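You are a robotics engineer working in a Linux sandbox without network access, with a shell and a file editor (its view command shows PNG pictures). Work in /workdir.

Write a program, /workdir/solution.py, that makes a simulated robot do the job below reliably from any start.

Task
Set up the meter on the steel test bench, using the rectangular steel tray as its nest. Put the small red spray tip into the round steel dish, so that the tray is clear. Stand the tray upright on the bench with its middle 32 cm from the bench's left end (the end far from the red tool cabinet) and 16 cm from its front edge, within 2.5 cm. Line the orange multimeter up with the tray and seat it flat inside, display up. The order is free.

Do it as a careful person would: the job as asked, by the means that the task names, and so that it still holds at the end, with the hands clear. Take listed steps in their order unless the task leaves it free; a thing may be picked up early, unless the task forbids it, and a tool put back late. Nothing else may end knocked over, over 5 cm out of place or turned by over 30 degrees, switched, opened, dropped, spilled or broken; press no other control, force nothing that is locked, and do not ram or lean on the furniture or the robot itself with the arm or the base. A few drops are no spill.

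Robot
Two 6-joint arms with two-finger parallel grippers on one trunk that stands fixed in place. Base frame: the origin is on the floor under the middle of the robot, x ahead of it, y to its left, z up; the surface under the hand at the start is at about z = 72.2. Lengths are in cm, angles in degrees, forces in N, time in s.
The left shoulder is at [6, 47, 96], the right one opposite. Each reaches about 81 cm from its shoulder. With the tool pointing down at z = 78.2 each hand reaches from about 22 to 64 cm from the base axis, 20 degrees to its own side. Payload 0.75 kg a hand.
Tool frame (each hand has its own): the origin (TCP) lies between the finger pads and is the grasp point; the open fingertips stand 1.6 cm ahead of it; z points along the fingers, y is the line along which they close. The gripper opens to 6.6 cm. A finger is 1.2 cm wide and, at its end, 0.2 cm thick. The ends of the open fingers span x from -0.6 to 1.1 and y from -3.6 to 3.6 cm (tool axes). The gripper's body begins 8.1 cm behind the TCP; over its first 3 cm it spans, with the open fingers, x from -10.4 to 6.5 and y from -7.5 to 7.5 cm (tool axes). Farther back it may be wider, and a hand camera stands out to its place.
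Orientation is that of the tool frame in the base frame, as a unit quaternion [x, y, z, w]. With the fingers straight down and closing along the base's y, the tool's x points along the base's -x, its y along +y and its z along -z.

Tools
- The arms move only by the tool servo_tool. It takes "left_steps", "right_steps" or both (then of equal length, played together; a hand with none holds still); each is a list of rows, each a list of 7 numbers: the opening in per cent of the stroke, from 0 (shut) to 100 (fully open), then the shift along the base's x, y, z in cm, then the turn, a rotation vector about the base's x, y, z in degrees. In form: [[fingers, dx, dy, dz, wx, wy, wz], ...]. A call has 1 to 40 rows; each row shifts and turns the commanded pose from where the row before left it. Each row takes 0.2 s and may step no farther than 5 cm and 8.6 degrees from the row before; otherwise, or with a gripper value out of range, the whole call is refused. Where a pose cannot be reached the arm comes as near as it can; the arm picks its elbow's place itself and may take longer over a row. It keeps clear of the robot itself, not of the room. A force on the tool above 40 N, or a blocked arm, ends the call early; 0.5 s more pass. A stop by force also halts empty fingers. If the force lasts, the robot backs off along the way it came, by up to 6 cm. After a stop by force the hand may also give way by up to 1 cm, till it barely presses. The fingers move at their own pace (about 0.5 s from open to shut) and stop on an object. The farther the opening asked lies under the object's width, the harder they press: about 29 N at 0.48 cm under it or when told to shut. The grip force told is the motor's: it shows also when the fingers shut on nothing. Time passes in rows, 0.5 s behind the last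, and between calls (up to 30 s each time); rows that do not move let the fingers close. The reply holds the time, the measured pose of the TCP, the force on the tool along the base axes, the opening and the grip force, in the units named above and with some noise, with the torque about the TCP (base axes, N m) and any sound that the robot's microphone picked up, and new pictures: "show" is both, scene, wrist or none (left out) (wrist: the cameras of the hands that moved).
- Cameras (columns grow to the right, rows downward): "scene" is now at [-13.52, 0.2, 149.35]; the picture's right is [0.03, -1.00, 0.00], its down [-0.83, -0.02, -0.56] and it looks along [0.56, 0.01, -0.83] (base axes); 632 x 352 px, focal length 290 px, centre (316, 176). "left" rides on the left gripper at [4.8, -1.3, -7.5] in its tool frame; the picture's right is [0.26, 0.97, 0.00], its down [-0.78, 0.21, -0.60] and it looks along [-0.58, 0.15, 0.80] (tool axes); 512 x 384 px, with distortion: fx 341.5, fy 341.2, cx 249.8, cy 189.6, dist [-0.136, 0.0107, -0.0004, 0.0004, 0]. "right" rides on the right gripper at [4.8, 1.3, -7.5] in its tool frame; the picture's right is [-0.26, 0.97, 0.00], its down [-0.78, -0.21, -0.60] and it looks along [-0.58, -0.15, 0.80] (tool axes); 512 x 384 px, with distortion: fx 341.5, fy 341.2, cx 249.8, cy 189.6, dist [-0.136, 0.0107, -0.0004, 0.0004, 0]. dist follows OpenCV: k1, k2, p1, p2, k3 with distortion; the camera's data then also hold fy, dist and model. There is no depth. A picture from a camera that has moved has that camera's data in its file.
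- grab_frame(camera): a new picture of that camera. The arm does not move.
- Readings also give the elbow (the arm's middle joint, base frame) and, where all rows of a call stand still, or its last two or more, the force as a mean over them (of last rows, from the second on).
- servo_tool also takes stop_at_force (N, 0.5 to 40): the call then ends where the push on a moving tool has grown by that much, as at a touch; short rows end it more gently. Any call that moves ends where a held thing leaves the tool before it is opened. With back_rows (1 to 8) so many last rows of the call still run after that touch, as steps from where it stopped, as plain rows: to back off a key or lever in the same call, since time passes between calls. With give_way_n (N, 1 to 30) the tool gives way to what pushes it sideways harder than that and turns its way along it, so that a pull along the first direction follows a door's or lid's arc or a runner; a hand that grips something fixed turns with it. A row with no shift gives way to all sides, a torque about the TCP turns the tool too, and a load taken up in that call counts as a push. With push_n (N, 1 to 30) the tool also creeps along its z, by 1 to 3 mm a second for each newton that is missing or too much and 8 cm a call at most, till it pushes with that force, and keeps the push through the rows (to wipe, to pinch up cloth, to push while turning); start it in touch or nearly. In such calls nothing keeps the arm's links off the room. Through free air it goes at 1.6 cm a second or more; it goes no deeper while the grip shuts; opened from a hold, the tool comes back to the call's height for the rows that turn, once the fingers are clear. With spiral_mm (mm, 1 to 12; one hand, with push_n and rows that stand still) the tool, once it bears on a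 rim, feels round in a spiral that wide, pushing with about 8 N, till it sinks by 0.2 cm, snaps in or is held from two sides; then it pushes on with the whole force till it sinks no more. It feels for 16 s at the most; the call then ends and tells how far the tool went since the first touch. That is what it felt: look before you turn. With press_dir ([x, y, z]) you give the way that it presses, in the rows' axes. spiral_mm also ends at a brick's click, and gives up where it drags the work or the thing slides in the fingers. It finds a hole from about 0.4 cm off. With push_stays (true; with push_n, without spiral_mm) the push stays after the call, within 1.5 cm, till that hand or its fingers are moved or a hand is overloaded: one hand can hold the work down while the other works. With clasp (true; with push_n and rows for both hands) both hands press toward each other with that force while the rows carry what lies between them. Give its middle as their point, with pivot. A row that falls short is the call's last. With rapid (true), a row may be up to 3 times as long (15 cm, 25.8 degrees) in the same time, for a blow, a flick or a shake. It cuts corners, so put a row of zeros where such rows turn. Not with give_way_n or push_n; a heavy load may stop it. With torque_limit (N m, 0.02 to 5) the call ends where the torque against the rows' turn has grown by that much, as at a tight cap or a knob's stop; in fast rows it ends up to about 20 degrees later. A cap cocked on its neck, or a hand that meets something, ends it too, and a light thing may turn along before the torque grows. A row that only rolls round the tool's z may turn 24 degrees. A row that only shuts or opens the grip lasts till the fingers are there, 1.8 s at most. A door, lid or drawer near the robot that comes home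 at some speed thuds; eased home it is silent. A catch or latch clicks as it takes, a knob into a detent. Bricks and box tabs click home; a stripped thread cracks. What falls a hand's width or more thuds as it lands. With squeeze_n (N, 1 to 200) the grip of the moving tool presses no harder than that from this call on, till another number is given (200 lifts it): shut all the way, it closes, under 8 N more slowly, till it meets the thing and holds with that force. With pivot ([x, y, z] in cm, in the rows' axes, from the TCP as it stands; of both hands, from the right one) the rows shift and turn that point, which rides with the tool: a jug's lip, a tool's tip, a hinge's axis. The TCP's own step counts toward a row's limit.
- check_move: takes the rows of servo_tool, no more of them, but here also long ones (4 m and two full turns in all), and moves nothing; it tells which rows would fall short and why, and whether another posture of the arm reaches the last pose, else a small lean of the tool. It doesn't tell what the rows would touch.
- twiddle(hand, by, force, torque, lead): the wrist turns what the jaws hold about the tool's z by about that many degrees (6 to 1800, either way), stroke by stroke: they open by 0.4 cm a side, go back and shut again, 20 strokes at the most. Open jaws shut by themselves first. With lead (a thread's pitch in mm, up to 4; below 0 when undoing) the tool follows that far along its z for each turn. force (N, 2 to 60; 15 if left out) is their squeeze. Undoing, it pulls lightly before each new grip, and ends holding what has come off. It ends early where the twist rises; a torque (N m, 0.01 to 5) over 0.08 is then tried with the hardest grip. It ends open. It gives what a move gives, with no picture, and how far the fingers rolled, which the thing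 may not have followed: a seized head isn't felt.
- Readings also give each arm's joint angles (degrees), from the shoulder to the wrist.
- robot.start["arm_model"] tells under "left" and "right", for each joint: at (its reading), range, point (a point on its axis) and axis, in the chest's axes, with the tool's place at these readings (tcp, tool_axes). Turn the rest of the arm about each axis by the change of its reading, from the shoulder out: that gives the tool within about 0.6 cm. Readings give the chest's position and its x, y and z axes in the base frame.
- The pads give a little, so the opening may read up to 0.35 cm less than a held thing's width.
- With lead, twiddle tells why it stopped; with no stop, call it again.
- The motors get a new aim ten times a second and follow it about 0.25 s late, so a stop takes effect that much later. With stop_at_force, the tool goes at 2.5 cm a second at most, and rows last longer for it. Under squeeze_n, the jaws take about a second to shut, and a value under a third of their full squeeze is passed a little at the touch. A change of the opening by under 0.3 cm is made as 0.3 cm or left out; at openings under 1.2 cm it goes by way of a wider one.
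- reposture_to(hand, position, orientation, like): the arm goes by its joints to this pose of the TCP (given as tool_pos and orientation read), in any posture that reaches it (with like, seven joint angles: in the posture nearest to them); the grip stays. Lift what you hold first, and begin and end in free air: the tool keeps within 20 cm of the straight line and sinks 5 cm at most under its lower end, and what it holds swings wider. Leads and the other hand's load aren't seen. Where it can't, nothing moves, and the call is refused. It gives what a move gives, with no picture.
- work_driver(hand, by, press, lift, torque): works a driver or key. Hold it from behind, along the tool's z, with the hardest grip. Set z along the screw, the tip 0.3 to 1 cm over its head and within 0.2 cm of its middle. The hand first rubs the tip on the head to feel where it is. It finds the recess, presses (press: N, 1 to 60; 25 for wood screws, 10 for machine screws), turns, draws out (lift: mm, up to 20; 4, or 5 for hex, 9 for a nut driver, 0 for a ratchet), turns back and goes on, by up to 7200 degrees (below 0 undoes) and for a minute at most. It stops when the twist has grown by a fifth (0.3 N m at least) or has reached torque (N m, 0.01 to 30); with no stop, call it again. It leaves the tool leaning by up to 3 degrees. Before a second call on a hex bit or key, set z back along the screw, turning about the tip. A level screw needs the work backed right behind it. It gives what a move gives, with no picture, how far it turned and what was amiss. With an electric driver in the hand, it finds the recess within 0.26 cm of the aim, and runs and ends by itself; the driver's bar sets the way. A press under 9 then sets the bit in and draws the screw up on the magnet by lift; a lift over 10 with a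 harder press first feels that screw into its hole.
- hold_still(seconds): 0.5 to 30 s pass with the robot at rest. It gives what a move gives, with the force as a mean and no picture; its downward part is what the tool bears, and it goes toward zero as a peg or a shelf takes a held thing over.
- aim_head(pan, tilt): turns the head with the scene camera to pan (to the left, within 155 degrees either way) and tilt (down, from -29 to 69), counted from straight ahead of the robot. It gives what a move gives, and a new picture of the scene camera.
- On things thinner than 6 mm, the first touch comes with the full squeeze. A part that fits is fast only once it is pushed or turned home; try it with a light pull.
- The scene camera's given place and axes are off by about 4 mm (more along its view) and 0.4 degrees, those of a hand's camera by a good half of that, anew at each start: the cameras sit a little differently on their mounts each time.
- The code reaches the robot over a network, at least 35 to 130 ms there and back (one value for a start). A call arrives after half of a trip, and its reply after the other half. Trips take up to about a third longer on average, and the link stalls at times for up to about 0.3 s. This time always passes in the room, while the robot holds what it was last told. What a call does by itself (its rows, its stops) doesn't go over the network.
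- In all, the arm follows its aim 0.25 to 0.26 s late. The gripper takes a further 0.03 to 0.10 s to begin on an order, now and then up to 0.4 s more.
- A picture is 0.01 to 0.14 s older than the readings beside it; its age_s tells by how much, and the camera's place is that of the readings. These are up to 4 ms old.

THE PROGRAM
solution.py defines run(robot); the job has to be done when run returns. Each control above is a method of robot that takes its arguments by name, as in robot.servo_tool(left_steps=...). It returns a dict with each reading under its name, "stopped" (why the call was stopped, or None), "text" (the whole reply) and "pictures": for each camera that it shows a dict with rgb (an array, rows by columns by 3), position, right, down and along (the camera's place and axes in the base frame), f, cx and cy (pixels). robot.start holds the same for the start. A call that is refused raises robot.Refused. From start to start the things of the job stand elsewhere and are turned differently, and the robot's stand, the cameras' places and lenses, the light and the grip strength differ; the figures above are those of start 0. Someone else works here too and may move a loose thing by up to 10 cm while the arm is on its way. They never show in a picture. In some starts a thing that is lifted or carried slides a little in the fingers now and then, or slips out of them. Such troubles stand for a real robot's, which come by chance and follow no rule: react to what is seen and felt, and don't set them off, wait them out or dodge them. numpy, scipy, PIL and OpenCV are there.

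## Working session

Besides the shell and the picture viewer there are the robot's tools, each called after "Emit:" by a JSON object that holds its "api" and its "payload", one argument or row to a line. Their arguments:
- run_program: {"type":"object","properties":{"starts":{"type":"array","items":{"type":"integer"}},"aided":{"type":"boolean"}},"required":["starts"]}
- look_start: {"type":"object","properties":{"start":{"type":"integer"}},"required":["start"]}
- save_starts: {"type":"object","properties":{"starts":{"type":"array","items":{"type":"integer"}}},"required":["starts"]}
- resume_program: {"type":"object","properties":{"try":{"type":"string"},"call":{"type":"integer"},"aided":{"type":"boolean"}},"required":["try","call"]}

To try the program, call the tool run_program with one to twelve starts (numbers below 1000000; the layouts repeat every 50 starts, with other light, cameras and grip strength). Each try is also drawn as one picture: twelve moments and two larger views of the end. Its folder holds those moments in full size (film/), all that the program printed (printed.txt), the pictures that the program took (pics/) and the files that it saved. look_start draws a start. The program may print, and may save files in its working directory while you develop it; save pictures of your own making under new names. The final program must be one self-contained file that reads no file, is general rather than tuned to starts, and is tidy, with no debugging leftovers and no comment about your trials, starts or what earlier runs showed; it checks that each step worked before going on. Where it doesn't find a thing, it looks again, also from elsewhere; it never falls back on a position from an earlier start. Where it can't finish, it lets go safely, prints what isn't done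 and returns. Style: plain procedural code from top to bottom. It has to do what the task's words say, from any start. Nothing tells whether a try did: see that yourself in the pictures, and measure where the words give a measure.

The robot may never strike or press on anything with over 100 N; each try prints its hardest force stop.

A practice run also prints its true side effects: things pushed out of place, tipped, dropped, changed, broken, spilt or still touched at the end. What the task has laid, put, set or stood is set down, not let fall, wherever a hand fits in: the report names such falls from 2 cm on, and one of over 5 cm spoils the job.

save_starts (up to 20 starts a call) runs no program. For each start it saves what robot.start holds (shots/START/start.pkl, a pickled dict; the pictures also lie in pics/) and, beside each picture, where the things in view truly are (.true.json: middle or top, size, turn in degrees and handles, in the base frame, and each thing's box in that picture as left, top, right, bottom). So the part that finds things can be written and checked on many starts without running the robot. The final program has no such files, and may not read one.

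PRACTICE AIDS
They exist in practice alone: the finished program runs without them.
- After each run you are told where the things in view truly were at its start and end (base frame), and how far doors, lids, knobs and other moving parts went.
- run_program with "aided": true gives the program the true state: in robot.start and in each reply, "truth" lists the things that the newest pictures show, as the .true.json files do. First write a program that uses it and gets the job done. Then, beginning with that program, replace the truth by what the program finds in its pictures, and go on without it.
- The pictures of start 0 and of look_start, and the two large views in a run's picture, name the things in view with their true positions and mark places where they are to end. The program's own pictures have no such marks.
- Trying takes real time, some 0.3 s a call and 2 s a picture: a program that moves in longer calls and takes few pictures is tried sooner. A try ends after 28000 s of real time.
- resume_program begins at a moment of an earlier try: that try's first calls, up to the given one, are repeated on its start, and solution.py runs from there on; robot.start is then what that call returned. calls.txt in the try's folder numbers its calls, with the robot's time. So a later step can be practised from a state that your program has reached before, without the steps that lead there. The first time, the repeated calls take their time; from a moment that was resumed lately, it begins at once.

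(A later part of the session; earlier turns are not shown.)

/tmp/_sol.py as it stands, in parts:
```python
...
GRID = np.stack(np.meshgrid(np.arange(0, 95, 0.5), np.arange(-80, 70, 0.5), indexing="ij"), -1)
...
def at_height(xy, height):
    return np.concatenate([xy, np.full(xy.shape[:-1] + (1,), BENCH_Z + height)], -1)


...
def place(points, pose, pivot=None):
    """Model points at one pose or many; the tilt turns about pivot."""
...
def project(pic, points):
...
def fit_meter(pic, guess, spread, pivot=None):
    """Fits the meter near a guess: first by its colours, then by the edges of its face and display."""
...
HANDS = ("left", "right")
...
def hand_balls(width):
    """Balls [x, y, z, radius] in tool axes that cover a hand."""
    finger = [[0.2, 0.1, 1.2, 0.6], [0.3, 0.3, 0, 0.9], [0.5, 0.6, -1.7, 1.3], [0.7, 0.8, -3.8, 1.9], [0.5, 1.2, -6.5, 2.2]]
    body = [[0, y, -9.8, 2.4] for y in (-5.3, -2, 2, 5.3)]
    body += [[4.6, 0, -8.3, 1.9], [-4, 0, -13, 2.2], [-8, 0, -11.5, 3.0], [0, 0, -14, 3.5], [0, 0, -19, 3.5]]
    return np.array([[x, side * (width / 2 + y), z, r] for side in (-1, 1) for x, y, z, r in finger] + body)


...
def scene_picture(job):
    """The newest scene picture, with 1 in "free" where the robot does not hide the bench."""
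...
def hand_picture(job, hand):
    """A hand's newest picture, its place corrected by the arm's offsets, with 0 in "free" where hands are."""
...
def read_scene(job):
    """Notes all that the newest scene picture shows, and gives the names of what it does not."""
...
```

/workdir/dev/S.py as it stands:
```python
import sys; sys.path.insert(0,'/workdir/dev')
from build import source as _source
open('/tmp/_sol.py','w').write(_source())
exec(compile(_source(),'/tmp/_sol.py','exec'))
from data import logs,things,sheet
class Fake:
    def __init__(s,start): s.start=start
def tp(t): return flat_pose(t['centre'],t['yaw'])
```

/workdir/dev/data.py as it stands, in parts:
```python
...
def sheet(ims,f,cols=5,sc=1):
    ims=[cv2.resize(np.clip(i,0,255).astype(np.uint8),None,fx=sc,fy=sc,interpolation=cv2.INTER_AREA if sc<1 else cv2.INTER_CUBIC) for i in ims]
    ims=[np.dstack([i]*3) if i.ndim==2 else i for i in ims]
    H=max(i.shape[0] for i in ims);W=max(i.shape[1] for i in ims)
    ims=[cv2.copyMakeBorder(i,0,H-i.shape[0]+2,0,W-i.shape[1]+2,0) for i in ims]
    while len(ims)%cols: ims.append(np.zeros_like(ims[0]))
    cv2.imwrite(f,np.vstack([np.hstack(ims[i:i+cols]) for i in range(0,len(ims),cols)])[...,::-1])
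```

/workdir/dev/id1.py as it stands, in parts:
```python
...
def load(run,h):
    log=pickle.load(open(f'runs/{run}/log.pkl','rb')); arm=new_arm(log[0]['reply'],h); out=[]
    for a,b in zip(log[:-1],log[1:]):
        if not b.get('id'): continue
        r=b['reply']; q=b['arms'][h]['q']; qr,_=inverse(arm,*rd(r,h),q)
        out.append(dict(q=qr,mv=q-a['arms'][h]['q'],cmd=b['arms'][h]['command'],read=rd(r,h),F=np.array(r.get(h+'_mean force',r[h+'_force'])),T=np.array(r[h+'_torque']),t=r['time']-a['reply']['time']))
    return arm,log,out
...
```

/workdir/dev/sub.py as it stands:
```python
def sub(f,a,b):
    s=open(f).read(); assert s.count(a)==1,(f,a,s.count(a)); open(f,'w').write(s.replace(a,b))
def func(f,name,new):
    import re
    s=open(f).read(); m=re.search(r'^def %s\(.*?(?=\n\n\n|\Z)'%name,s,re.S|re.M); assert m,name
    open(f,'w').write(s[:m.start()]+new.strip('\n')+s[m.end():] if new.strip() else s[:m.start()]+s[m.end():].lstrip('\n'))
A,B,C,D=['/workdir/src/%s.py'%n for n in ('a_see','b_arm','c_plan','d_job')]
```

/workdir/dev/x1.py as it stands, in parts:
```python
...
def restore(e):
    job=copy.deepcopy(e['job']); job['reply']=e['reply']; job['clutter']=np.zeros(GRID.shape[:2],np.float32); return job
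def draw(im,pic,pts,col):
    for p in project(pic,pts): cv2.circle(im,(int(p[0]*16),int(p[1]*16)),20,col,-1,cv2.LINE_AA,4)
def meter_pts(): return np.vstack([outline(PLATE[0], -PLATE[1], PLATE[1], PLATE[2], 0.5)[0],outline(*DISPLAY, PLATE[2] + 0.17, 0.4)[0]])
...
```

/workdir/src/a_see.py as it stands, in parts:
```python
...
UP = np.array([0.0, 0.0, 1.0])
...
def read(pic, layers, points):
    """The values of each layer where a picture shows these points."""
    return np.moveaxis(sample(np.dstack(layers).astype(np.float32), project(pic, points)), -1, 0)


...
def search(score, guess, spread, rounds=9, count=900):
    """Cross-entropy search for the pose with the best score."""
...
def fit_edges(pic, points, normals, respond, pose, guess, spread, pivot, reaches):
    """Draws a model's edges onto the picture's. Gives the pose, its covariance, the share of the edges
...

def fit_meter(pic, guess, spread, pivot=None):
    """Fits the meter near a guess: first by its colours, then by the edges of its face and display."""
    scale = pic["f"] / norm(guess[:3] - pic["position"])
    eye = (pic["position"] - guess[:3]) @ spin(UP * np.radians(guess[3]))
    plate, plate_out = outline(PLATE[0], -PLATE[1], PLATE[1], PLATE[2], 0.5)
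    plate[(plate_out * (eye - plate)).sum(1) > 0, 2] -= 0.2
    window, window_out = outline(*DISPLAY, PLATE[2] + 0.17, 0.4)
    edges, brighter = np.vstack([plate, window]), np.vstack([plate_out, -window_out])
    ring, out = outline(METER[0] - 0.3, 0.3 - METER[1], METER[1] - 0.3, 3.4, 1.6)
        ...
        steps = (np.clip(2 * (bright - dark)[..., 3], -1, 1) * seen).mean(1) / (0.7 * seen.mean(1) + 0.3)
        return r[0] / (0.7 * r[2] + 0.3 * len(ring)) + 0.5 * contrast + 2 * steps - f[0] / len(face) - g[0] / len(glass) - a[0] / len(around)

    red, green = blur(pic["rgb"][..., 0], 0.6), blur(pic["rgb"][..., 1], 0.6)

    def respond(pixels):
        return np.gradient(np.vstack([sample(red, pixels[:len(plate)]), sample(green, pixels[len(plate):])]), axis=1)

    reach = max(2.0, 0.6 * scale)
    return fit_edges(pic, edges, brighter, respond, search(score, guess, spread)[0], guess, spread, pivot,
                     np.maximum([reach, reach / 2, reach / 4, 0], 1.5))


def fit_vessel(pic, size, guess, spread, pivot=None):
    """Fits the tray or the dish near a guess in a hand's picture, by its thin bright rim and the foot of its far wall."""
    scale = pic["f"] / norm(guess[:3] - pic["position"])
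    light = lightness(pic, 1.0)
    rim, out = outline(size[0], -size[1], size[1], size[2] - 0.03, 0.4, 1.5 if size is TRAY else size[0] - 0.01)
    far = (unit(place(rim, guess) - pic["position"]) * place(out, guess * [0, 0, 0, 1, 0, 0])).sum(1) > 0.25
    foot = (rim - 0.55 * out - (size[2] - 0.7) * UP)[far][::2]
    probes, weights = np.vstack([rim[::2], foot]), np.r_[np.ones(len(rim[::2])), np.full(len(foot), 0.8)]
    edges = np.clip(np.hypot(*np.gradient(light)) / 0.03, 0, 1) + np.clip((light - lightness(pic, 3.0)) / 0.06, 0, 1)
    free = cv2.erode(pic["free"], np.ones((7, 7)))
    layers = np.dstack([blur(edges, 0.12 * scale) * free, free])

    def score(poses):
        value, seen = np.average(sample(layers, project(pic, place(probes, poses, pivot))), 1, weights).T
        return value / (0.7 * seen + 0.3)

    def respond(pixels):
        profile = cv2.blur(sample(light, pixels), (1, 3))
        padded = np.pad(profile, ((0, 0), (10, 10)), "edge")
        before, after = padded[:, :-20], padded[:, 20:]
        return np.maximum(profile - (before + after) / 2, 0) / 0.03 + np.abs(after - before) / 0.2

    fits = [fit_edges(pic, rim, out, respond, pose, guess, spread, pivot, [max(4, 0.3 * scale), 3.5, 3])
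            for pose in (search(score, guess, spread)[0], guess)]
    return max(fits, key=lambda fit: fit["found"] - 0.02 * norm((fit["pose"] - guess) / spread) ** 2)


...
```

View /workdir/runs/023_start4/film.png

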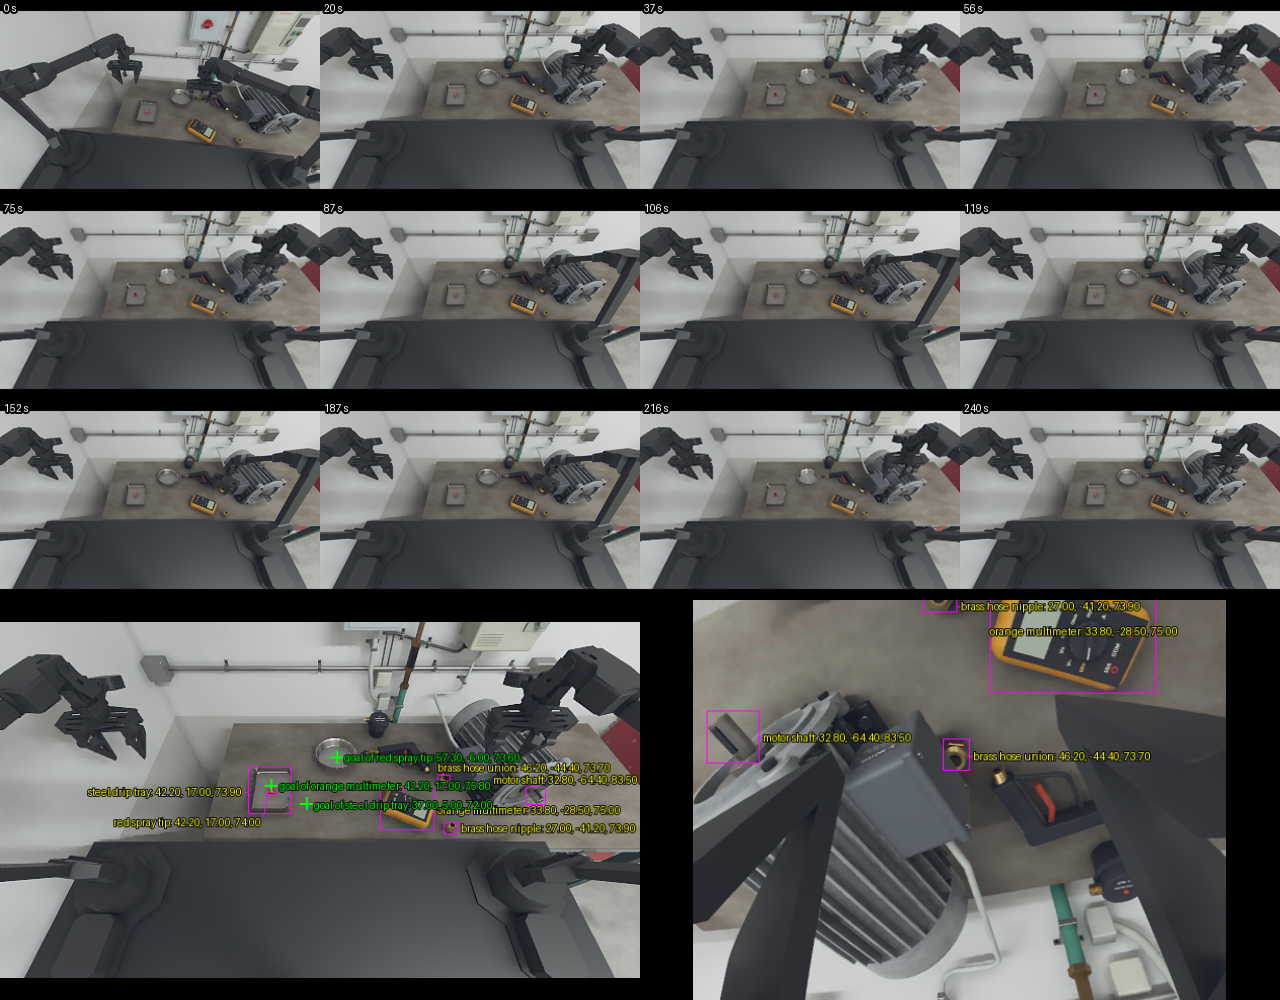

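```bash
cd /workdir && cat > dev/z10.py <<'EOF'
from x1 import *
log=pickle.load(open('runs/023_start4/log.pkl','rb'))
a=log[24]['job']['right']; b=hand_balls(a['width']); print((a['p']+b[:,:3]@a['R'].T)[10:].round(1), b[10:,3], a['p'], a['R'].round(2))
for k in (21,22,23):
    print(k,list(log[k]['reply'].get('pictures',{})))
job=restore(log[22]); pic=scene_picture(job) if 'scene' in job['reply']['pictures'] else None
ims=[]
def box(im,pic,lo,hi,col):
    c=np.array([[x,y,z] for x in (lo[0],hi[0]) for y in (lo[1],hi[1]) for z in (lo[2],hi[2])]); px=project(pic,c)*2
    for i in range(8):
        for j in range(i):
            if bin(i^j).count('1')==1: cv2.line(im,tuple(px[i].astype(int).tolist()),tuple(px[j].astype(int).tolist()),col,1)
for k in range(1,24):
    P=log[k]['reply'].get('pictures',{})
    if 'scene' in P and len(ims)<1:
        job=restore(log[k]); pic=scene_picture(job); im=cv2.resize(pic['rgb'],None,fx=2,fy=2,interpolation=cv2.INTER_CUBIC)
        read_scene(job); h=job['clutter']
        for lev,col in ((3,(0,255,0)),(8,(255,255,0)),(20,(255,0,0))):
            m=(h>lev).astype(np.uint8); e=GRID[(m-cv2.erode(m,np.ones((3,3))))>0]
            for p in project(pic,at_height(e,1))*2: cv2.circle(im,(int(p[0]),int(p[1])),1,col,-1)
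        box(im,pic,(35,-75,72.2),(65,-45,96),(0,255,255)); ims.append(im[100:520,500:1264])
k=next(k for k in range(len(log)-1,0,-1) if 'scene' in log[k]['reply'].get('pictures',{}) and log[k]['job']['right']['p'][2]<100) if any('scene' in e['reply'].get('pictures',{}) and e['job']['right']['p'][2]<100 for e in log[1:]) else 0
job=restore(log[0]); pic=scene_picture(job); im=cv2.resize(pic['rgb'],None,fx=2,fy=2,interpolation=cv2.INTER_CUBIC); box(im,pic,(35,-75,72.2),(65,-45,96),(0,255,255)); ims.append(im[100:520,500:1264])
cv2.imwrite('viz/m.png',np.vstack(ims)[...,::-1])
EOF
python3 dev/z10.py | grep -v "^   "; grep -h "motor" shots/*/pics/*scene*.true.json 2>/dev/null | head -0; python3 - <<'EOF'
import json,glob
for s in range(30):
    out={}
    for f in glob.glob('/workdir/shots/%d/**/*.true.json'%s,recursive=True):
        t=json.load(open(f)); t=t if isinstance(t,list) else t.get('things',t)
        for x in t: out[x['name']]=x
    if 'motor shaft' in out and 'the steel test bench' in out: print(s,[round(a-b+5,1) for a,b in zip(out['motor shaft']['centre'][:2],out['the steel test bench']['top'])],end='; ')
EOF
```

```text
[[ 43.8 -33.8  92. ]
 [ 42.3 -36.7  92. ]
 [ 40.4 -40.2  92. ]
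 [ 38.8 -43.1  92. ]
 [ 44.7 -40.3  89.1]
 [ 38.9 -37.1  96.3]
 [ 35.1 -35.1  96.2]
 [ 42.5 -39.1  96. ]
 [ 43.9 -39.9 100.7]] [2.4 2.4 2.4 2.4 1.9 2.2 3.  3.5 3.5] [ 38.54 -36.96  82.7 ] [[ 0.83 -0.48 -0.28]
 [-0.45 -0.88  0.15]
 [-0.32  0.   -0.95]]
21 []
22 ['scene']
23 ['right']
```

View /workdir/viz/m.png

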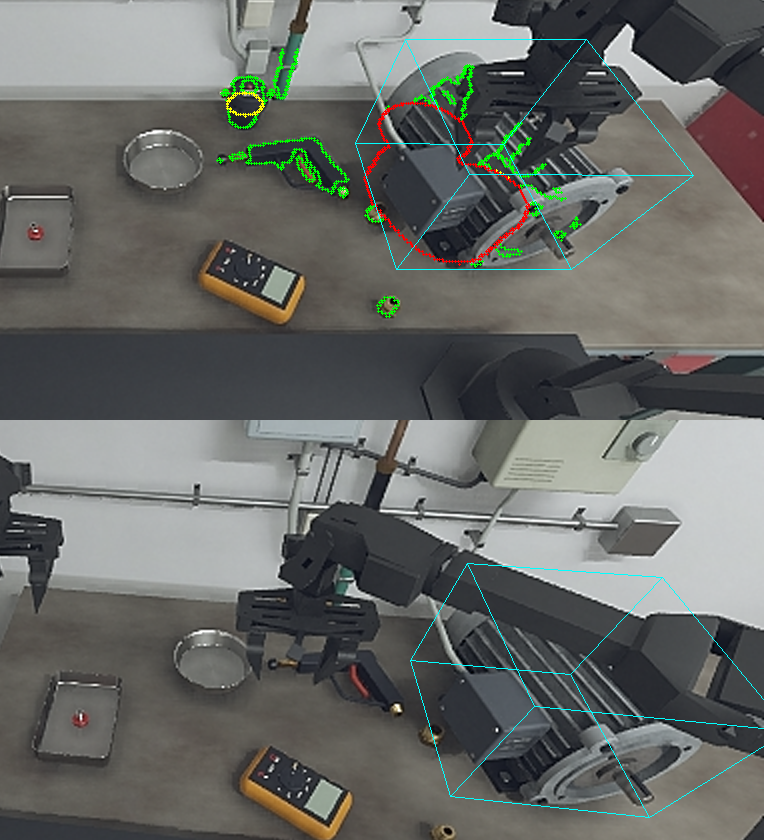

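```bash
cd /workdir && cat > dev/z11.py <<'EOF'
from x1 import *
def box(im,pic,lo,hi,col,f):
    c=np.array([[x,y,z] for x in (lo[0],hi[0]) for y in (lo[1],hi[1]) for z in (lo[2],hi[2])])
    for i in range(8):
        for j in range(i):
            if bin(i^j).count('1')==1:
                px=project(pic,np.linspace(c[i],c[j],8))*f; cv2.polylines(im,[px.astype(np.int32)],False,col,1)
ims=[]
B=[((1.5,-57,72.2),(15,-45.5,89)),((-3,-80,72.2),(34,-53,96))]
for run,g in (('023_start4',(37,5)),('023_start1',(47,5)),('020_start7',(37,15)),('023_start2',(32,10))):
    log=pickle.load(open('runs/%s/log.pkl'%run,'rb')); o=np.r_[g,0]
    k=next(k for k in range(1,24) if 'scene' in log[k]['reply'].get('pictures',{})); job=restore(log[k]); pic=scene_picture(job)
    im=cv2.resize(pic['rgb'],None,fx=2,fy=2,interpolation=cv2.INTER_CUBIC)
    for lo,hi in B: box(im,pic,o+lo,o+hi,(0,255,255),2)
    ims.append(im[100:484,720:1232])
    if run=='023_start4':
        for k in (23,):
            job=restore(log[k]); pic=hand_picture(job,'right'); im=pic['rgb'].copy()
            for lo,hi in B: box(im,pic,o+lo,o+hi,(0,255,255),1)
            ims.append(im)
        job=restore(log[-1]) 
        im=cv2.imread(sorted(__import__('glob').glob('runs/023_start4/film/*'))[-1]); 
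log=pickle.load(open('runs/023_start4/log.pkl','rb')); job=restore(log[0]); pic=hand_picture(job,'right'); im=pic['rgb'].copy()
for lo,hi in B: box(im,pic,np.r_[37,5,0]+lo,np.r_[37,5,0]+hi,(0,255,255),1)
ims.append(im)
sheet(ims,'viz/m.png',3,1.0)
EOF
python3 dev/z11.py
```

```text
(no output)
```

View /workdir/viz/m.png

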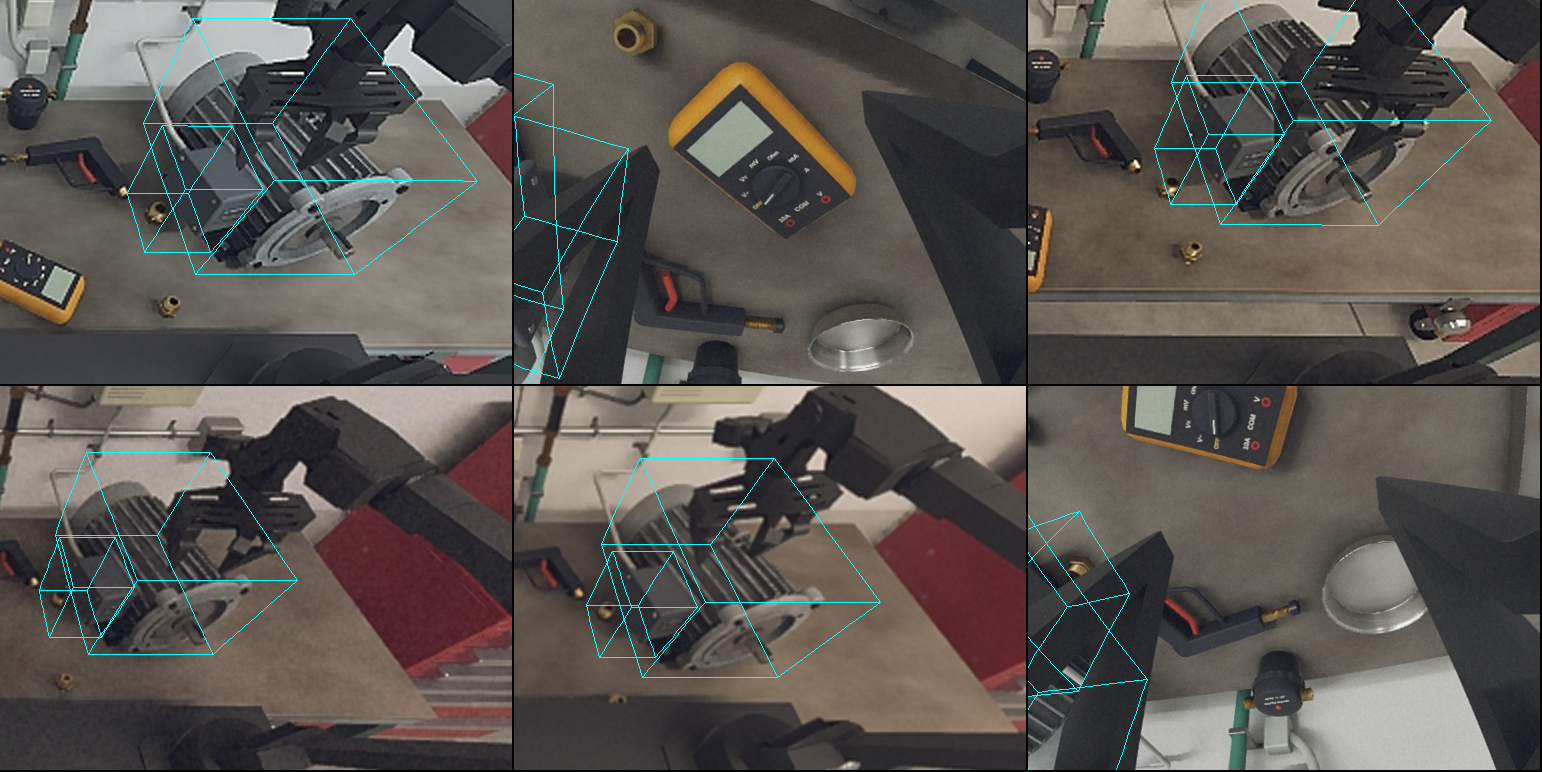

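```bash
cd /workdir && awk '/== done True/{n++} n==5' runs/023_start2/dev.txt | head -22 | cut -c1-220; grep -B14 -m5 "== done True" runs/023_start2/dev.txt | tail -15 | cut -c1-200; cat dev/x7.py | head -30
```

```text
== done True
   #63 l [0.02 0.12 0.18] [ 0. 90.  3.] F8 r [ 0.06 -0.09  0.12] [ 7. 93. 18.] F8
   meter [33.32 11.22 72.2  90.   -0.   -0.  ] 1.0 0.9230769230769231
   dish [60.57  7.73] 0.8630283
   tip [61.5  7.5] 3.7926574
   tray [33.3  11.61 72.2  91.57  0.   -0.  ] 0.3747110058931789
   #65 l [-0.07 -0.    0.18] [ 0. 67. -2.] F12
   observe left tray [-0.17  0.03 -0.    0.11  0.03 -0.32] view 0.53 found 1.00 chi 0.2 [0.36 0.66 0.81 0.55 2.65 1.31]
   see_meter [32.63 10.83 73.93 90.07 -5.91  2.06] 1.0 0.7538461538461538 [0.18 0.29 0.25 0.5  2.5  1.15]
== t 163.3 [] goal [33.2, 11.0, 72.2, 90.5, 0.0, 0.0] meter [32.6, 10.8, 73.9, 90.1, -5.9, 2.1] tray [33.1, 11.0, 72.2, 90.4, -0.0, 0.0] dish [60.6, 7.7, 72.2, -1.6, 0.0, 0.0] tip [61.3, 7.5] tip(59.8 6.5 75.0 -28 0) tra
   carry_meter [0.93] {'left': np.float64(-89.57389762043537), 'right': np.float64(95.42610237956463)}
   #66 l [-0.07 -0.2   0.24] [ 0. 67. -1.] F9 r [-0.31  0.03  0.02] [ 6. 60.  7.] F24
   observe left meter [ 0.58  1.73 -0.16 -0.04  0.98 -0.12] view 1.00 found 0.77 chi 25.3 [0.21 0.4  0.47 0.5  1.78 1.08]
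   observe right meter [ 0.09 -1.07  0.3   1.25  1.96 -1.16] view 1.00 found 0.61 chi 21.7 [0.2  0.19 0.73 1.06 1.61 1.45]
   #67 l [0.04 0.09 0.3 ] [ 0. 68. -1.] F16 r [-0.07 -0.13  0.27] [ 6. 60.  7.] F19
   #68 l [0.1  0.1  0.37] [ 0. 78. -3.] F8 r [ 0.03 -0.02  0.33] [ 6. 68.  5.] F8
== done False
   #69 l [ 0.02 -0.    0.32] [ 0. 90.  2.] F7 r [-0.06  0.    0.16] [ 7. 93. 18.] F8
   meter [33.33 11.22 72.2  90.08 -0.   -0.  ] 1.0 0.9230769230769231
   dish [60.52  7.75] 0.8546217
   tip [61.5  7.5] 3.7469275
   tray [33.4  11.59 72.2  91.5   0.    0.  ] 0.37223411837077425
   line_up 0.02 -0.09 [ 0.09  0.02  4.32 -0.33  1.51  1.13]
   #59 l [-0.    0.26 -0.22] [ 99.  45. -61.] F22 r [0.02 0.22 0.17] [ 95.  29. -20.] F20
   carry [-0.03 -0.27  0.03 -0.28  1.51  1.13] width 9.78 tip(59.8 6.5 75.0 -28 0) tray(32.4 10.3 73.9 -90 0) meter(32.6 9.9 77.3 91 2)
   see_meter [33.11 10.74 74.56 90.53  1.18  1.76] 0.5692307692307692 1.0 [0.08 0.11 0.09 0.4  0.43 0.49]
   see_meter [33.01 10.74 74.62 90.51  1.45  1.64] 0.5538461538461539 1.0 [0.07 0.1  0.08 0.35 0.43 0.48]
   hold [  -0.15    0.01    3.48 -179.91   -0.     -0.  ] width 9.78 [33.06 10.75 74.59 90.5   1.34  1.72] tip(59.8 6.5 75.0 -28 0) tray(32.4 10.3 73.9 -90 0) meter(32.6 9.9 77.3 91 2)
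   lower_in tilt [-0.16  0.59]
   #60 l [ 0.09 -0.03 -0.17] [101.  45. -65.] F29 r [ 0.13 -0.03 -0.06] [ 99.  29. -25.] F35
   carry [-0.15  0.03  0.12 -0.07  1.34  1.72] width 9.78 tip(59.8 6.5 75.0 -28 0) tray(32.4 10.3 73.9 -90 0) meter(32.5 10.2 75.4 90 0)
   see_meter [33.13 10.93 72.59 90.29 -0.1   0.21] 0.5769230769230769 0.96 [0.09 0.11 0.09 0.41 0.48 0.57]
   see_meter [32.97 11.03 72.77 90.68  1.49  0.57] 0.5538461538461539 0.9583333333333334 [0.09 0.13 0.1  0.43 0.6  0.62]
   hold [  -0.19    0.03    3.4  -179.93   -0.     -0.  ] width 9.78 [33.03 11.01 72.7  90.38  0.76  0.45] tip(59.8 6.5 75.0 -28 0) tray(32.4 10.3 73.9 -90 0) meter(32.5 10.2 75.4 90 0)
   #61 l [0.13 0.18 0.12] [100.  46. -64.] F16 r [-0.11 -0.09  0.07] [100.  30. -26.] F19
   #62 l [0.08 0.14 0.28] [ 87.  48. -51.] F16 r [-0.05 -0.03  0.08] [ 90.  32. -16.] F18
== done True
from x1 import *
def overlay(run,i,hand):
    log=pickle.load(open('runs/%s/log.pkl'%run,'rb')); job=restore(log[i])
    pic=scene_picture(job) if hand=='scene' else hand_picture(job,hand); im=(pic['rgb']*(0.55+0.45*pic['free'][...,None])).astype(np.uint8).copy()
    if hand=='scene': im=pic['rgb'].copy()
    if job['meter'] is not None: draw(im,pic,place(meter_pts(),job['meter']),(0,255,255))
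    if job['tray'] is not None: draw(im,pic,place(tray_pts(),job['tray']),(0,255,0))
    if hand=='scene': im=cv2.resize(pic['rgb'][80:224,190:382],None,fx=512/192,fy=512/192,interpolation=cv2.INTER_CUBIC)
    cv2.putText(im,'%s #%d %s'%(run,i,hand),(3,14),0,0.5,(255,255,0),1)
    return im
if __name__=='__main__':
    ims=[]
    for a in sys.argv[1:]:
        if '_' in a: run=a
        else: ims.append(overlay(run,int(a[:-1]),{'l':'left','r':'right','s':'scene'}[a[-1]]))
    sheet(ims,'viz/m.png',min(3,len(ims)),1)
```

```bash
cd /workdir && python3 dev/x7.py 023_start2 66l 66r 70l && cat > dev/z12.py <<'EOF'
from x1 import *
log=pickle.load(open('runs/023_start2/log.pkl','rb'))
job=restore(log[65]); pic=hand_picture(job,'left'); ims=[]
for g,sp in ((job['meter'],[1,1,1,4,6,8.]),(job['meter']+[0,0,.4,0,0,0],[.5,.5,.2,2,1,1.])):
    f=fit_meter(pic,g,np.array(sp)); print(f['pose'],f['found'])
    im=pic['rgb'].copy(); draw(im,pic,place(meter_pts(),f['pose']),(0,255,255)); ims.append(cv2.resize(im[60:320,100:400],None,fx=2,fy=2))
sheet(ims,'viz/m.png',2,1)
EOF
python3 dev/z12.py
```

```text
Traceback (most recent call last):
  File "/workdir/dev/x7.py", line 15, in <module>
    else: ims.append(overlay(run,int(a[:-1]),{'l':'left','r':'right','s':'scene'}[a[-1]]))
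                     ~~~~~~~^^^^^^^^^^^^^^^^^^^^^^^^^^^^^^^^^^^^^^^^^^^^^^^^^^^^^^^^^^^^^
  File "/workdir/dev/x7.py", line 4, in overlay
    pic=scene_picture(job) if hand=='scene' else hand_picture(job,hand); im=(pic['rgb']*(0.55+0.45*pic['free'][...,None])).astype(np.uint8).copy()
                                                 ~~~~~~~~~~~~^^^^^^^^^^
  File "/tmp/_sol.py", line 611, in hand_picture
    arm, other, pic = job[hand], job[HANDS[hand == "left"]], job["reply"]["pictures"][hand]
                                                             ~~~~~~~~~~~~~~~~~~~~~~~~^^^^^^
KeyError: 'left'
python3.13: can't open file '/workdir/dev/z12.py': [Errno 2] No such file or directory
```

View /workdir/viz/m.png

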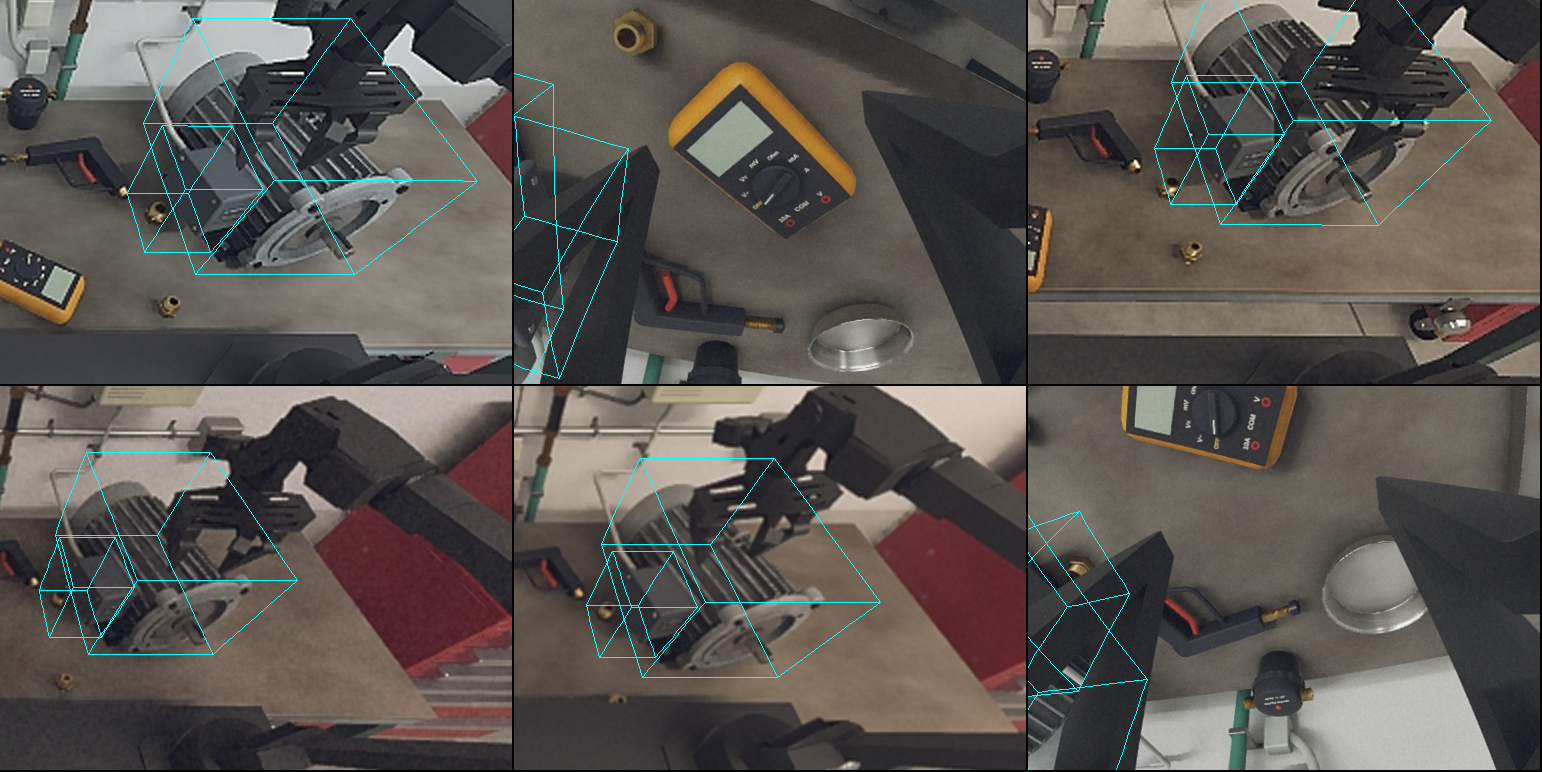

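```bash
cd /workdir && cat > dev/z12.py <<'EOF'
from x1 import *
log=pickle.load(open('runs/023_start2/log.pkl','rb'))
job=restore(log[65]); pic=hand_picture(job,'left'); ims=[]; print(job['meter'])
for g,sp in ((job['meter'],[1,1,1,4,6,8.]),(job['meter']+[0,0,.4,0,0,0],[.5,.5,.2,2,1,1.])):
    f=fit_meter(pic,g,np.array(sp)); print(f['pose'],f['found'])
    im=pic['rgb'].copy(); draw(im,pic,place(meter_pts(),f['pose']),(0,255,255)); ims.append(cv2.resize(im[60:320,100:400],None,fx=2,fy=2))
cv2.imwrite('viz/m.png',np.hstack(ims)[...,::-1])
EOF
python3 dev/z12.py
```

```text
[33.32 11.22 72.2  90.   -0.   -0.  ]
[32.58 10.82 73.95 90.05 -6.09  2.07] 0.7538461538461538
[33.2  11.   72.39 90.61  0.5   0.  ] 0.9076923076923077
```

View /workdir/viz/m.png

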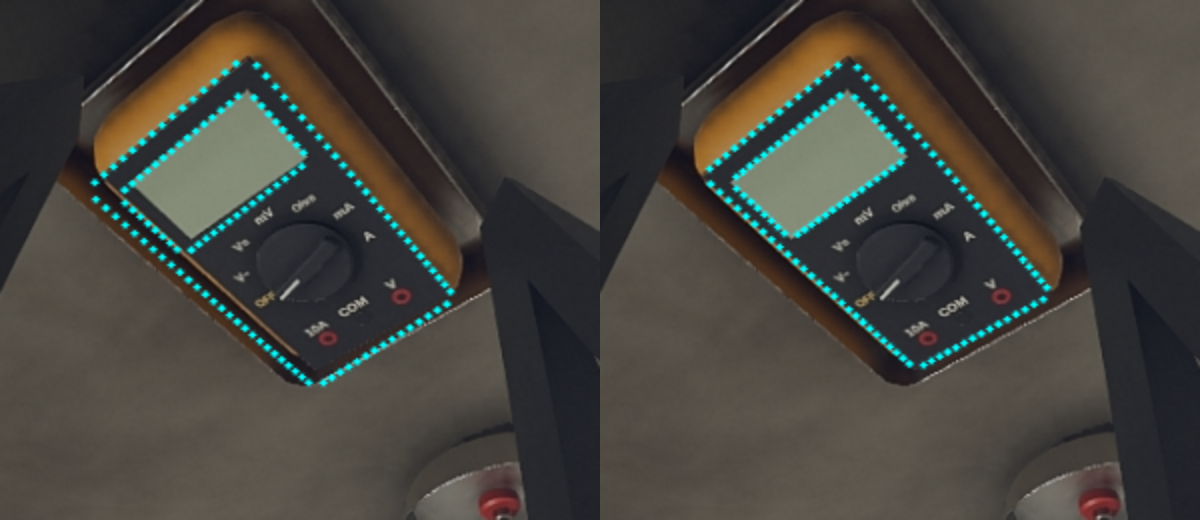

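```bash
cd /workdir && cp -r src src_v3 && python3 - <<'EOF'
import sys; sys.path.insert(0,'dev')
from sub import *
sub(A,'''    reach = max(2.0, 0.6 * scale)
    return fit_edges(pic, edges, brighter, respond, search(score, guess, spread)[0], guess, spread, pivot,
                     np.maximum([reach, reach / 2, reach / 4, 0], 1.5))
''','''    reaches = np.maximum(max(2.0, 0.6 * scale) * np.array([1, 0.5, 0.25, 0]), 1.5)
    starts = search(score, guess, spread)[0], search(score, guess, spread / 4, 6, 300)[0], guess
    return best_fit([fit_edges(pic, edges, brighter, respond, pose, guess, spread, pivot, reaches) for pose in starts], guess, spread)
''')
sub(A,'''    fits = [fit_edges(pic, rim, out, respond, pose, guess, spread, pivot, [max(4, 0.3 * scale), 3.5, 3])
            for pose in (search(score, guess, spread)[0], guess)]
    return max(fits, key=lambda fit: fit["found"] - 0.02 * norm((fit["pose"] - guess) / spread) ** 2)
''','''    return best_fit([fit_edges(pic, rim, out, respond, pose, guess, spread, pivot, [max(4, 0.3 * scale), 3.5, 3])
                     for pose in (search(score, guess, spread)[0], guess)], guess, spread)
''')
sub(A,'''def fit_meter(''','''def best_fit(fits, guess, spread):
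    return max(fits, key=lambda fit: fit["found"] - 0.02 * norm((fit["pose"] - guess) / spread) ** 2)


def fit_meter(''')
EOF
cat > dev/z13.py <<'EOF'
from x1 import *
import glob,time
old={}; exec(open('src_v3/a_see.py').read(),old)
n=0; F=[]; T=0
for d in sorted(glob.glob('runs/02[03]_*')):
    log=pickle.load(open(d+'/log.pkl','rb'))
    for k,e in enumerate(log[2:110],2):
        P=e['reply'].get('pictures',{}); J=e['job']
        if J['meter'] is None: continue
        job=restore(e)
        for h in HANDS:
            if h not in P or job[h]['width']<6: continue
            pic=hand_picture(job,h); g=job['meter'].copy()
            px=project(pic,g[:3]+3*UP)
            if not(0<px[0]<512 and 0<px[1]<384): continue
            if norm(job[h]['push'])>0: 
                t=[t for t in e['reply']['truth'] if t['name']=='orange multimeter']
                if not t: continue
                nxt=log[k+1]['job']['meter']; g=nxt.copy() if k+1<len(log) else g
            elif k%3: continue
            sp=np.array([1,1,1,4,6,8.]); t0=time.time()
            a=fit_meter(pic,g,sp); T+=time.time()-t0; b=old['fit_meter'](pic,g,sp); n+=1; F.append((a['found'],b['found'],a['view']))
            if abs(a['found']-b['found'])>0.04 or norm((a['pose']-b['pose'])/sp)>0.4: print(d[5:],k,h[0],'new %.2f'%a['found'],a['pose']-g,'old %.2f'%b['found'],b['pose']-g,'view %.2f'%a['view'])
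F=np.array(F); print(n,T/n,np.percentile(F[F[:,2]>.2,:2],[2,5,10,25,50],axis=0).T)
EOF
python3 dev/z13.py 2>&1 | tail -32
```

```text
020_start0 12 r new 0.80 [-0.   -0.01 -0.01  0.38 -0.13 -0.87] old 0.48 [ 1.25 -0.41 -0.81  0.53 -2.44  0.39] view 0.12
020_start7 52 l new 0.88 [ 0.01  0.04 -0.04  0.09  0.04 -0.18] old 0.58 [ 0.17 -2.06 -1.99 -2.02 -6.29  3.56] view 0.55
023_start0 99 r new 0.84 [ 0.01 -0.04  0.04  0.02 -0.1   0.05] old 0.57 [  0.61  -0.73  -0.84  -2.66 -10.83  -4.11] view 0.52
023_start17 12 l new 0.86 [-0.03  0.11 -0.07  0.01 -0.61 -0.27] old 0.33 [ 0.15  0.55 -2.06  0.41  9.44  1.8 ] view 0.11
023_start17 78 l new 0.75 [-0.05  0.03  0.07  0.05  0.16  0.05] old 0.54 [ 0.01 -0.07  0.01 -1.59 -1.46 -0.32] view 0.78
023_start2 45 r new 0.94 [ 0.02  0.06  0.05 -0.18  0.16 -0.21] old 0.61 [ 0.61  0.3  -0.61 -2.83 -1.88 -3.82] view 0.51
023_start2 51 l new 0.93 [-0.02  0.02 -0.02  0.07 -0.    0.06] old 0.59 [-0.57 -1.61 -0.72 -4.17 -9.53  8.56] view 0.58
023_start2 66 r new 0.76 [ 0.67 -0.2  -0.97 -0.78  5.17 -4.24] old 0.66 [ 0.93  0.38 -1.27  0.81  7.1  -5.6 ] view 1.00
023_start2 72 r new 0.78 [ 0.75 -0.03 -1.06 -0.35  4.96 -3.67] old 0.71 [ 0.29  0.53 -0.51  1.21 12.59 -0.98] view 1.00
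023_start2 78 r new 0.78 [ 0.95  0.35 -1.15 -0.44  4.99 -3.88] old 0.68 [ 0.16  0.38 -0.18  2.12 10.34  0.19] view 1.00
023_start2 84 l new 0.74 [-0.17  0.16  0.14 -0.17  1.29  0.41] old 0.73 [-0.03 -0.09 -0.08  0.03 -0.69  0.1 ] view 1.00
023_start2 84 r new 0.78 [ 1.18  0.67 -1.25 -0.3   4.95 -4.11] old 0.67 [ 0.38  0.65 -0.26  2.22 10.   -0.12] view 1.00
023_start2 90 r new 0.78 [ 1.31  0.97 -1.25 -0.2   4.78 -3.89] old 0.67 [ 0.4   0.76 -0.14  2.59  9.01  0.48] view 1.00
023_start2 96 l new 0.95 [-0.14 -0.54 -0.74 -0.81 -3.4   2.45] old 0.78 [-0.71 -0.55  0.99 -1.28 -9.11  4.05] view 1.00
023_start2 102 l new 0.98 [-0.08 -0.52 -0.68 -0.76 -3.28  2.47] old 0.76 [-0.73 -0.59  0.96 -1.44 -9.23  4.95] view 1.00
023_start2 102 r new 0.77 [ 0.68  0.68 -0.18 -1.68 -3.54 -0.11] old 0.72 [0.21 1.29 0.28 0.15 4.07 3.02] view 1.00
023_start5 102 r new 0.84 [-0.06 -0.12  0.08  0.19 -0.23  0.28] old 0.60 [ 0.38  0.12 -0.4  -1.46 -1.25 -2.01] view 0.47
267 0.14132072684470187 [[0.75 0.78 0.88 0.96 1.  ]
 [0.62 0.72 0.83 0.96 1.  ]]
```

```bash
cd /workdir && cat dev/x5.py dev/sub.py; cat dev/y7.py; python3 dev/y7.py 023 | tail -30
```

```text
from x1 import *
import io,contextlib,glob,os
def jobs():
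    out={}
    for d in glob.glob('runs/018_*'):
        out[int(d.split('start')[1])%50]=pickle.load(open(d+'/job.pkl','rb'))
    for i,log in logs():
        if i in out: continue
        f='/tmp/job%d.pkl'%i
        if not os.path.exists(f):
            job=new_job(Fake(log[0]['reply'])); take(job,log[2]['reply'])
            with contextlib.redirect_stdout(io.StringIO()): read_scene(job)
            job.pop('robot'); pickle.dump(job,open(f,'wb'))
        out[i]=pickle.load(open(f,'rb'))
    return dict(sorted(out.items()))
def fm(m): return '(%.0f %.0f %.0f)'%(m[0],m[1],m[3]%180)
def solve(job,depth,limit=0.4):
    out=[fm(job['meter'])]
    for n in range(7):
        e=seat_effort(job,job['meter'][None])[0]
        if e<limit: out.append('seat %.2f'%e); return out,n
        t=time.process_time(); p,c=plan_push(job,job['meter'],depth)
        if p is None: out.append('NONE'); return out,99
        job['meter']=p['end']; out.append('%s%s c%.2f%s'%(p['hand'][0],p['push'].round().astype(int).tolist(),p['cost'],fm(p['end'])))
    out.append('STUCK %.2f'%e); return out,99
if __name__=='__main__':
    for i,job in jobs().items():
        for depth in (2,):
            t=time.process_time(); o,n=solve(copy.deepcopy(job),depth); print(i,depth,job['goal'][:2].round(),*o,'%.1fs'%(time.process_time()-t))
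def sub(f,a,b):
    s=open(f).read(); assert s.count(a)==1,(f,a,s.count(a)); open(f,'w').write(s.replace(a,b))
def func(f,name,new):
    import re
    s=open(f).read(); m=re.search(r'^def %s\(.*?(?=\n\n\n|\Z)'%name,s,re.S|re.M); assert m,name
    open(f,'w').write(s[:m.start()]+new.strip('\n')+s[m.end():] if new.strip() else s[:m.start()]+s[m.end():].lstrip('\n'))
A,B,C,D=['/workdir/src/%s.py'%n for n in ('a_see','b_arm','c_plan','d_job')]
from x1 import *
import glob,re
D_=[]
for f in sorted(glob.glob('runs/%s_*/dev.txt'%sys.argv[1])):
    L=[l for l in open(f) if l.startswith(('==','   push '))]
    for a,b,c,d in zip(L,L[1:],L[2:],L[3:]):
        if b.startswith('   push') and 'True' in c:
            m=lambda l:np.array(eval(re.search(r'meter (\[[^]]*\])',l).group(1)))
            D_.append((m(a),np.array(re.search(r'\[([^]]*)\]',b).group(1).split(),float),m(d),f[5:-8]))
def sim(m,push,c,mu):
    path,fing=push_path(m,push[None]); fing=fing[1:,0,:2]
    pts=np.vstack([np.linspace(a,b,30)[:-1] for a,b in zip(fing,fing[1:])]); p=m[:2].copy(); th=m[3]
    for a,b in zip(pts,pts[1:]):
        v=b-a; n=-heading(th+push[0])[:2]; t=np.array([-n[1],n[0]]); r=a-p+0.5*n; rp=np.array([-r[1],r[0]])
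        M=np.eye(2)+np.outer(rp,rp)/c**2; f=np.linalg.solve(M,v)
        if abs(f@t)>mu*(f@n):
            f=n+mu*np.sign(f@t)*t; f*=max(v@n,0)/((M@f)@n)
        p+=f; th+=np.degrees(rp@f/c**2)
    return np.array([*p,th])
for c in (7,7.5,8,8.5,9):
  for mu in (0.15,0.3,0.5,1):
    E=np.array([wrap(sim(m,p,c,mu)-e[[0,1,3]]) for m,p,e,_ in D_]); print(c,mu,np.sqrt((E**2).mean(0)),end=' | ')
  print()
for m,p,e,n in D_: print(n,p,wrap(e-push_path(m,p[None])[0][-1,0])[[0,1,3]],wrap(e-m)[3])
7.5 0.15 [0.92 1.14 6.79] | 7.5 0.3 [0.89 1.15 6.81] | 7.5 0.5 [0.89 1.15 6.81] | 7.5 1 [0.89 1.15 6.81] | 
8 0.15 [0.68 1.   6.16] | 8 0.3 [0.68 1.   6.15] | 8 0.5 [0.68 1.   6.15] | 8 1 [0.68 1.   6.15] | 
8.5 0.15 [0.53 0.89 6.37] | 8.5 0.3 [0.53 0.89 6.37] | 8.5 0.5 [0.53 0.89 6.37] | 8.5 1 [0.53 0.89 6.37] | 
9 0.15 [0.49 0.8  7.22] | 9 0.3 [0.49 0.8  7.22] | 9 0.5 [0.49 0.8  7.22] | 9 1 [0.49 0.8  7.22] | 
023_start0 [90.   1.8 10. ] [-1.07 -0.09 -8.24] 7.100000000000023
023_start0 [270.    2.7   5. ] [ 0.67  0.96 -4.  ] 7.5
023_start0 [90.   2.7  7.5] [ -1.29  -1.75 -12.96] 4.2999999999999545
023_start0 [180.    5.8  10. ] [0.86 0.57 3.68] 53.10000000000002
023_start1 [90.   2.7  5. ] [ 0.55 -0.86 -4.6 ] 6.899999999999977
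023_start1 [270.    0.9   5. ] [-0.31  0.53 -3.43] 0.4000000000000057
023_start12 [ 0.   5.8 10. ] [1.02 0.49 4.68] 54.10000000000002
023_start12 [90.   1.8 10. ] [ -0.08   2.2  -15.24] 0.0999999999999659
023_start12 [180.    5.8   2.5] [ 0.01 -0.72  4.04] 16.399999999999977
023_start17 [90.   2.7  7.5] [ 0.93  1.01 -6.56] 10.699999999999989
023_start17 [270.    2.7   5. ] [-0.64 -1.72 -7.5 ] 4.0
023_start17 [270.    2.7   7.5] [ -0.83  -2.06 -11.66] 5.600000000000023
023_start17 [ 0.   5.8 10. ] [0.94 0.48 2.78] 52.19999999999999
023_start17 [180.    5.8   2.5] [-0.08 -0.33  2.14] 14.5
023_start2 [180.    5.8  10. ] [0.72 0.66 3.88] 53.30000000000001
023_start2 [ 0.  0. 10.] [0.2 0.5 2.8] 2.8000000000000114
023_start26 [180.   -5.8  10. ] [ 0.55  0.36 -3.78] -53.19999999999999
023_start26 [ 0.  -5.8  7.5] [-0.63  0.67 -1.83] -38.900000000000034
023_start26 [90.  -1.8  7.5] [-0.17 -0.19  0.3 ] -11.199999999999989
023_start3 [ 0.  -5.8 10. ] [-0.61  0.06 -3.48] -52.900000000000006
023_start5 [90.  -2.7 10. ] [-0.31  0.57 -1.29] -24.30000000000001
023_start5 [ 0.  -5.8 10. ] [ 0.67 -0.26 -2.68] -52.099999999999994
023_start5 [270.   -1.8   7.5] [-1.28 -0.4   0.  ] -11.5
023_start5 [180.   0.   5.] [-0.13  0.4   0.6 ] 0.5999999999999943
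023_start6 [180.   -5.8   7.5] [ 0.6  -0.41 -2.63] -39.69999999999999
023_start6 [ 0.   -1.93 10.  ] [-1.21  0.89  8.65] -7.800000000000011
```

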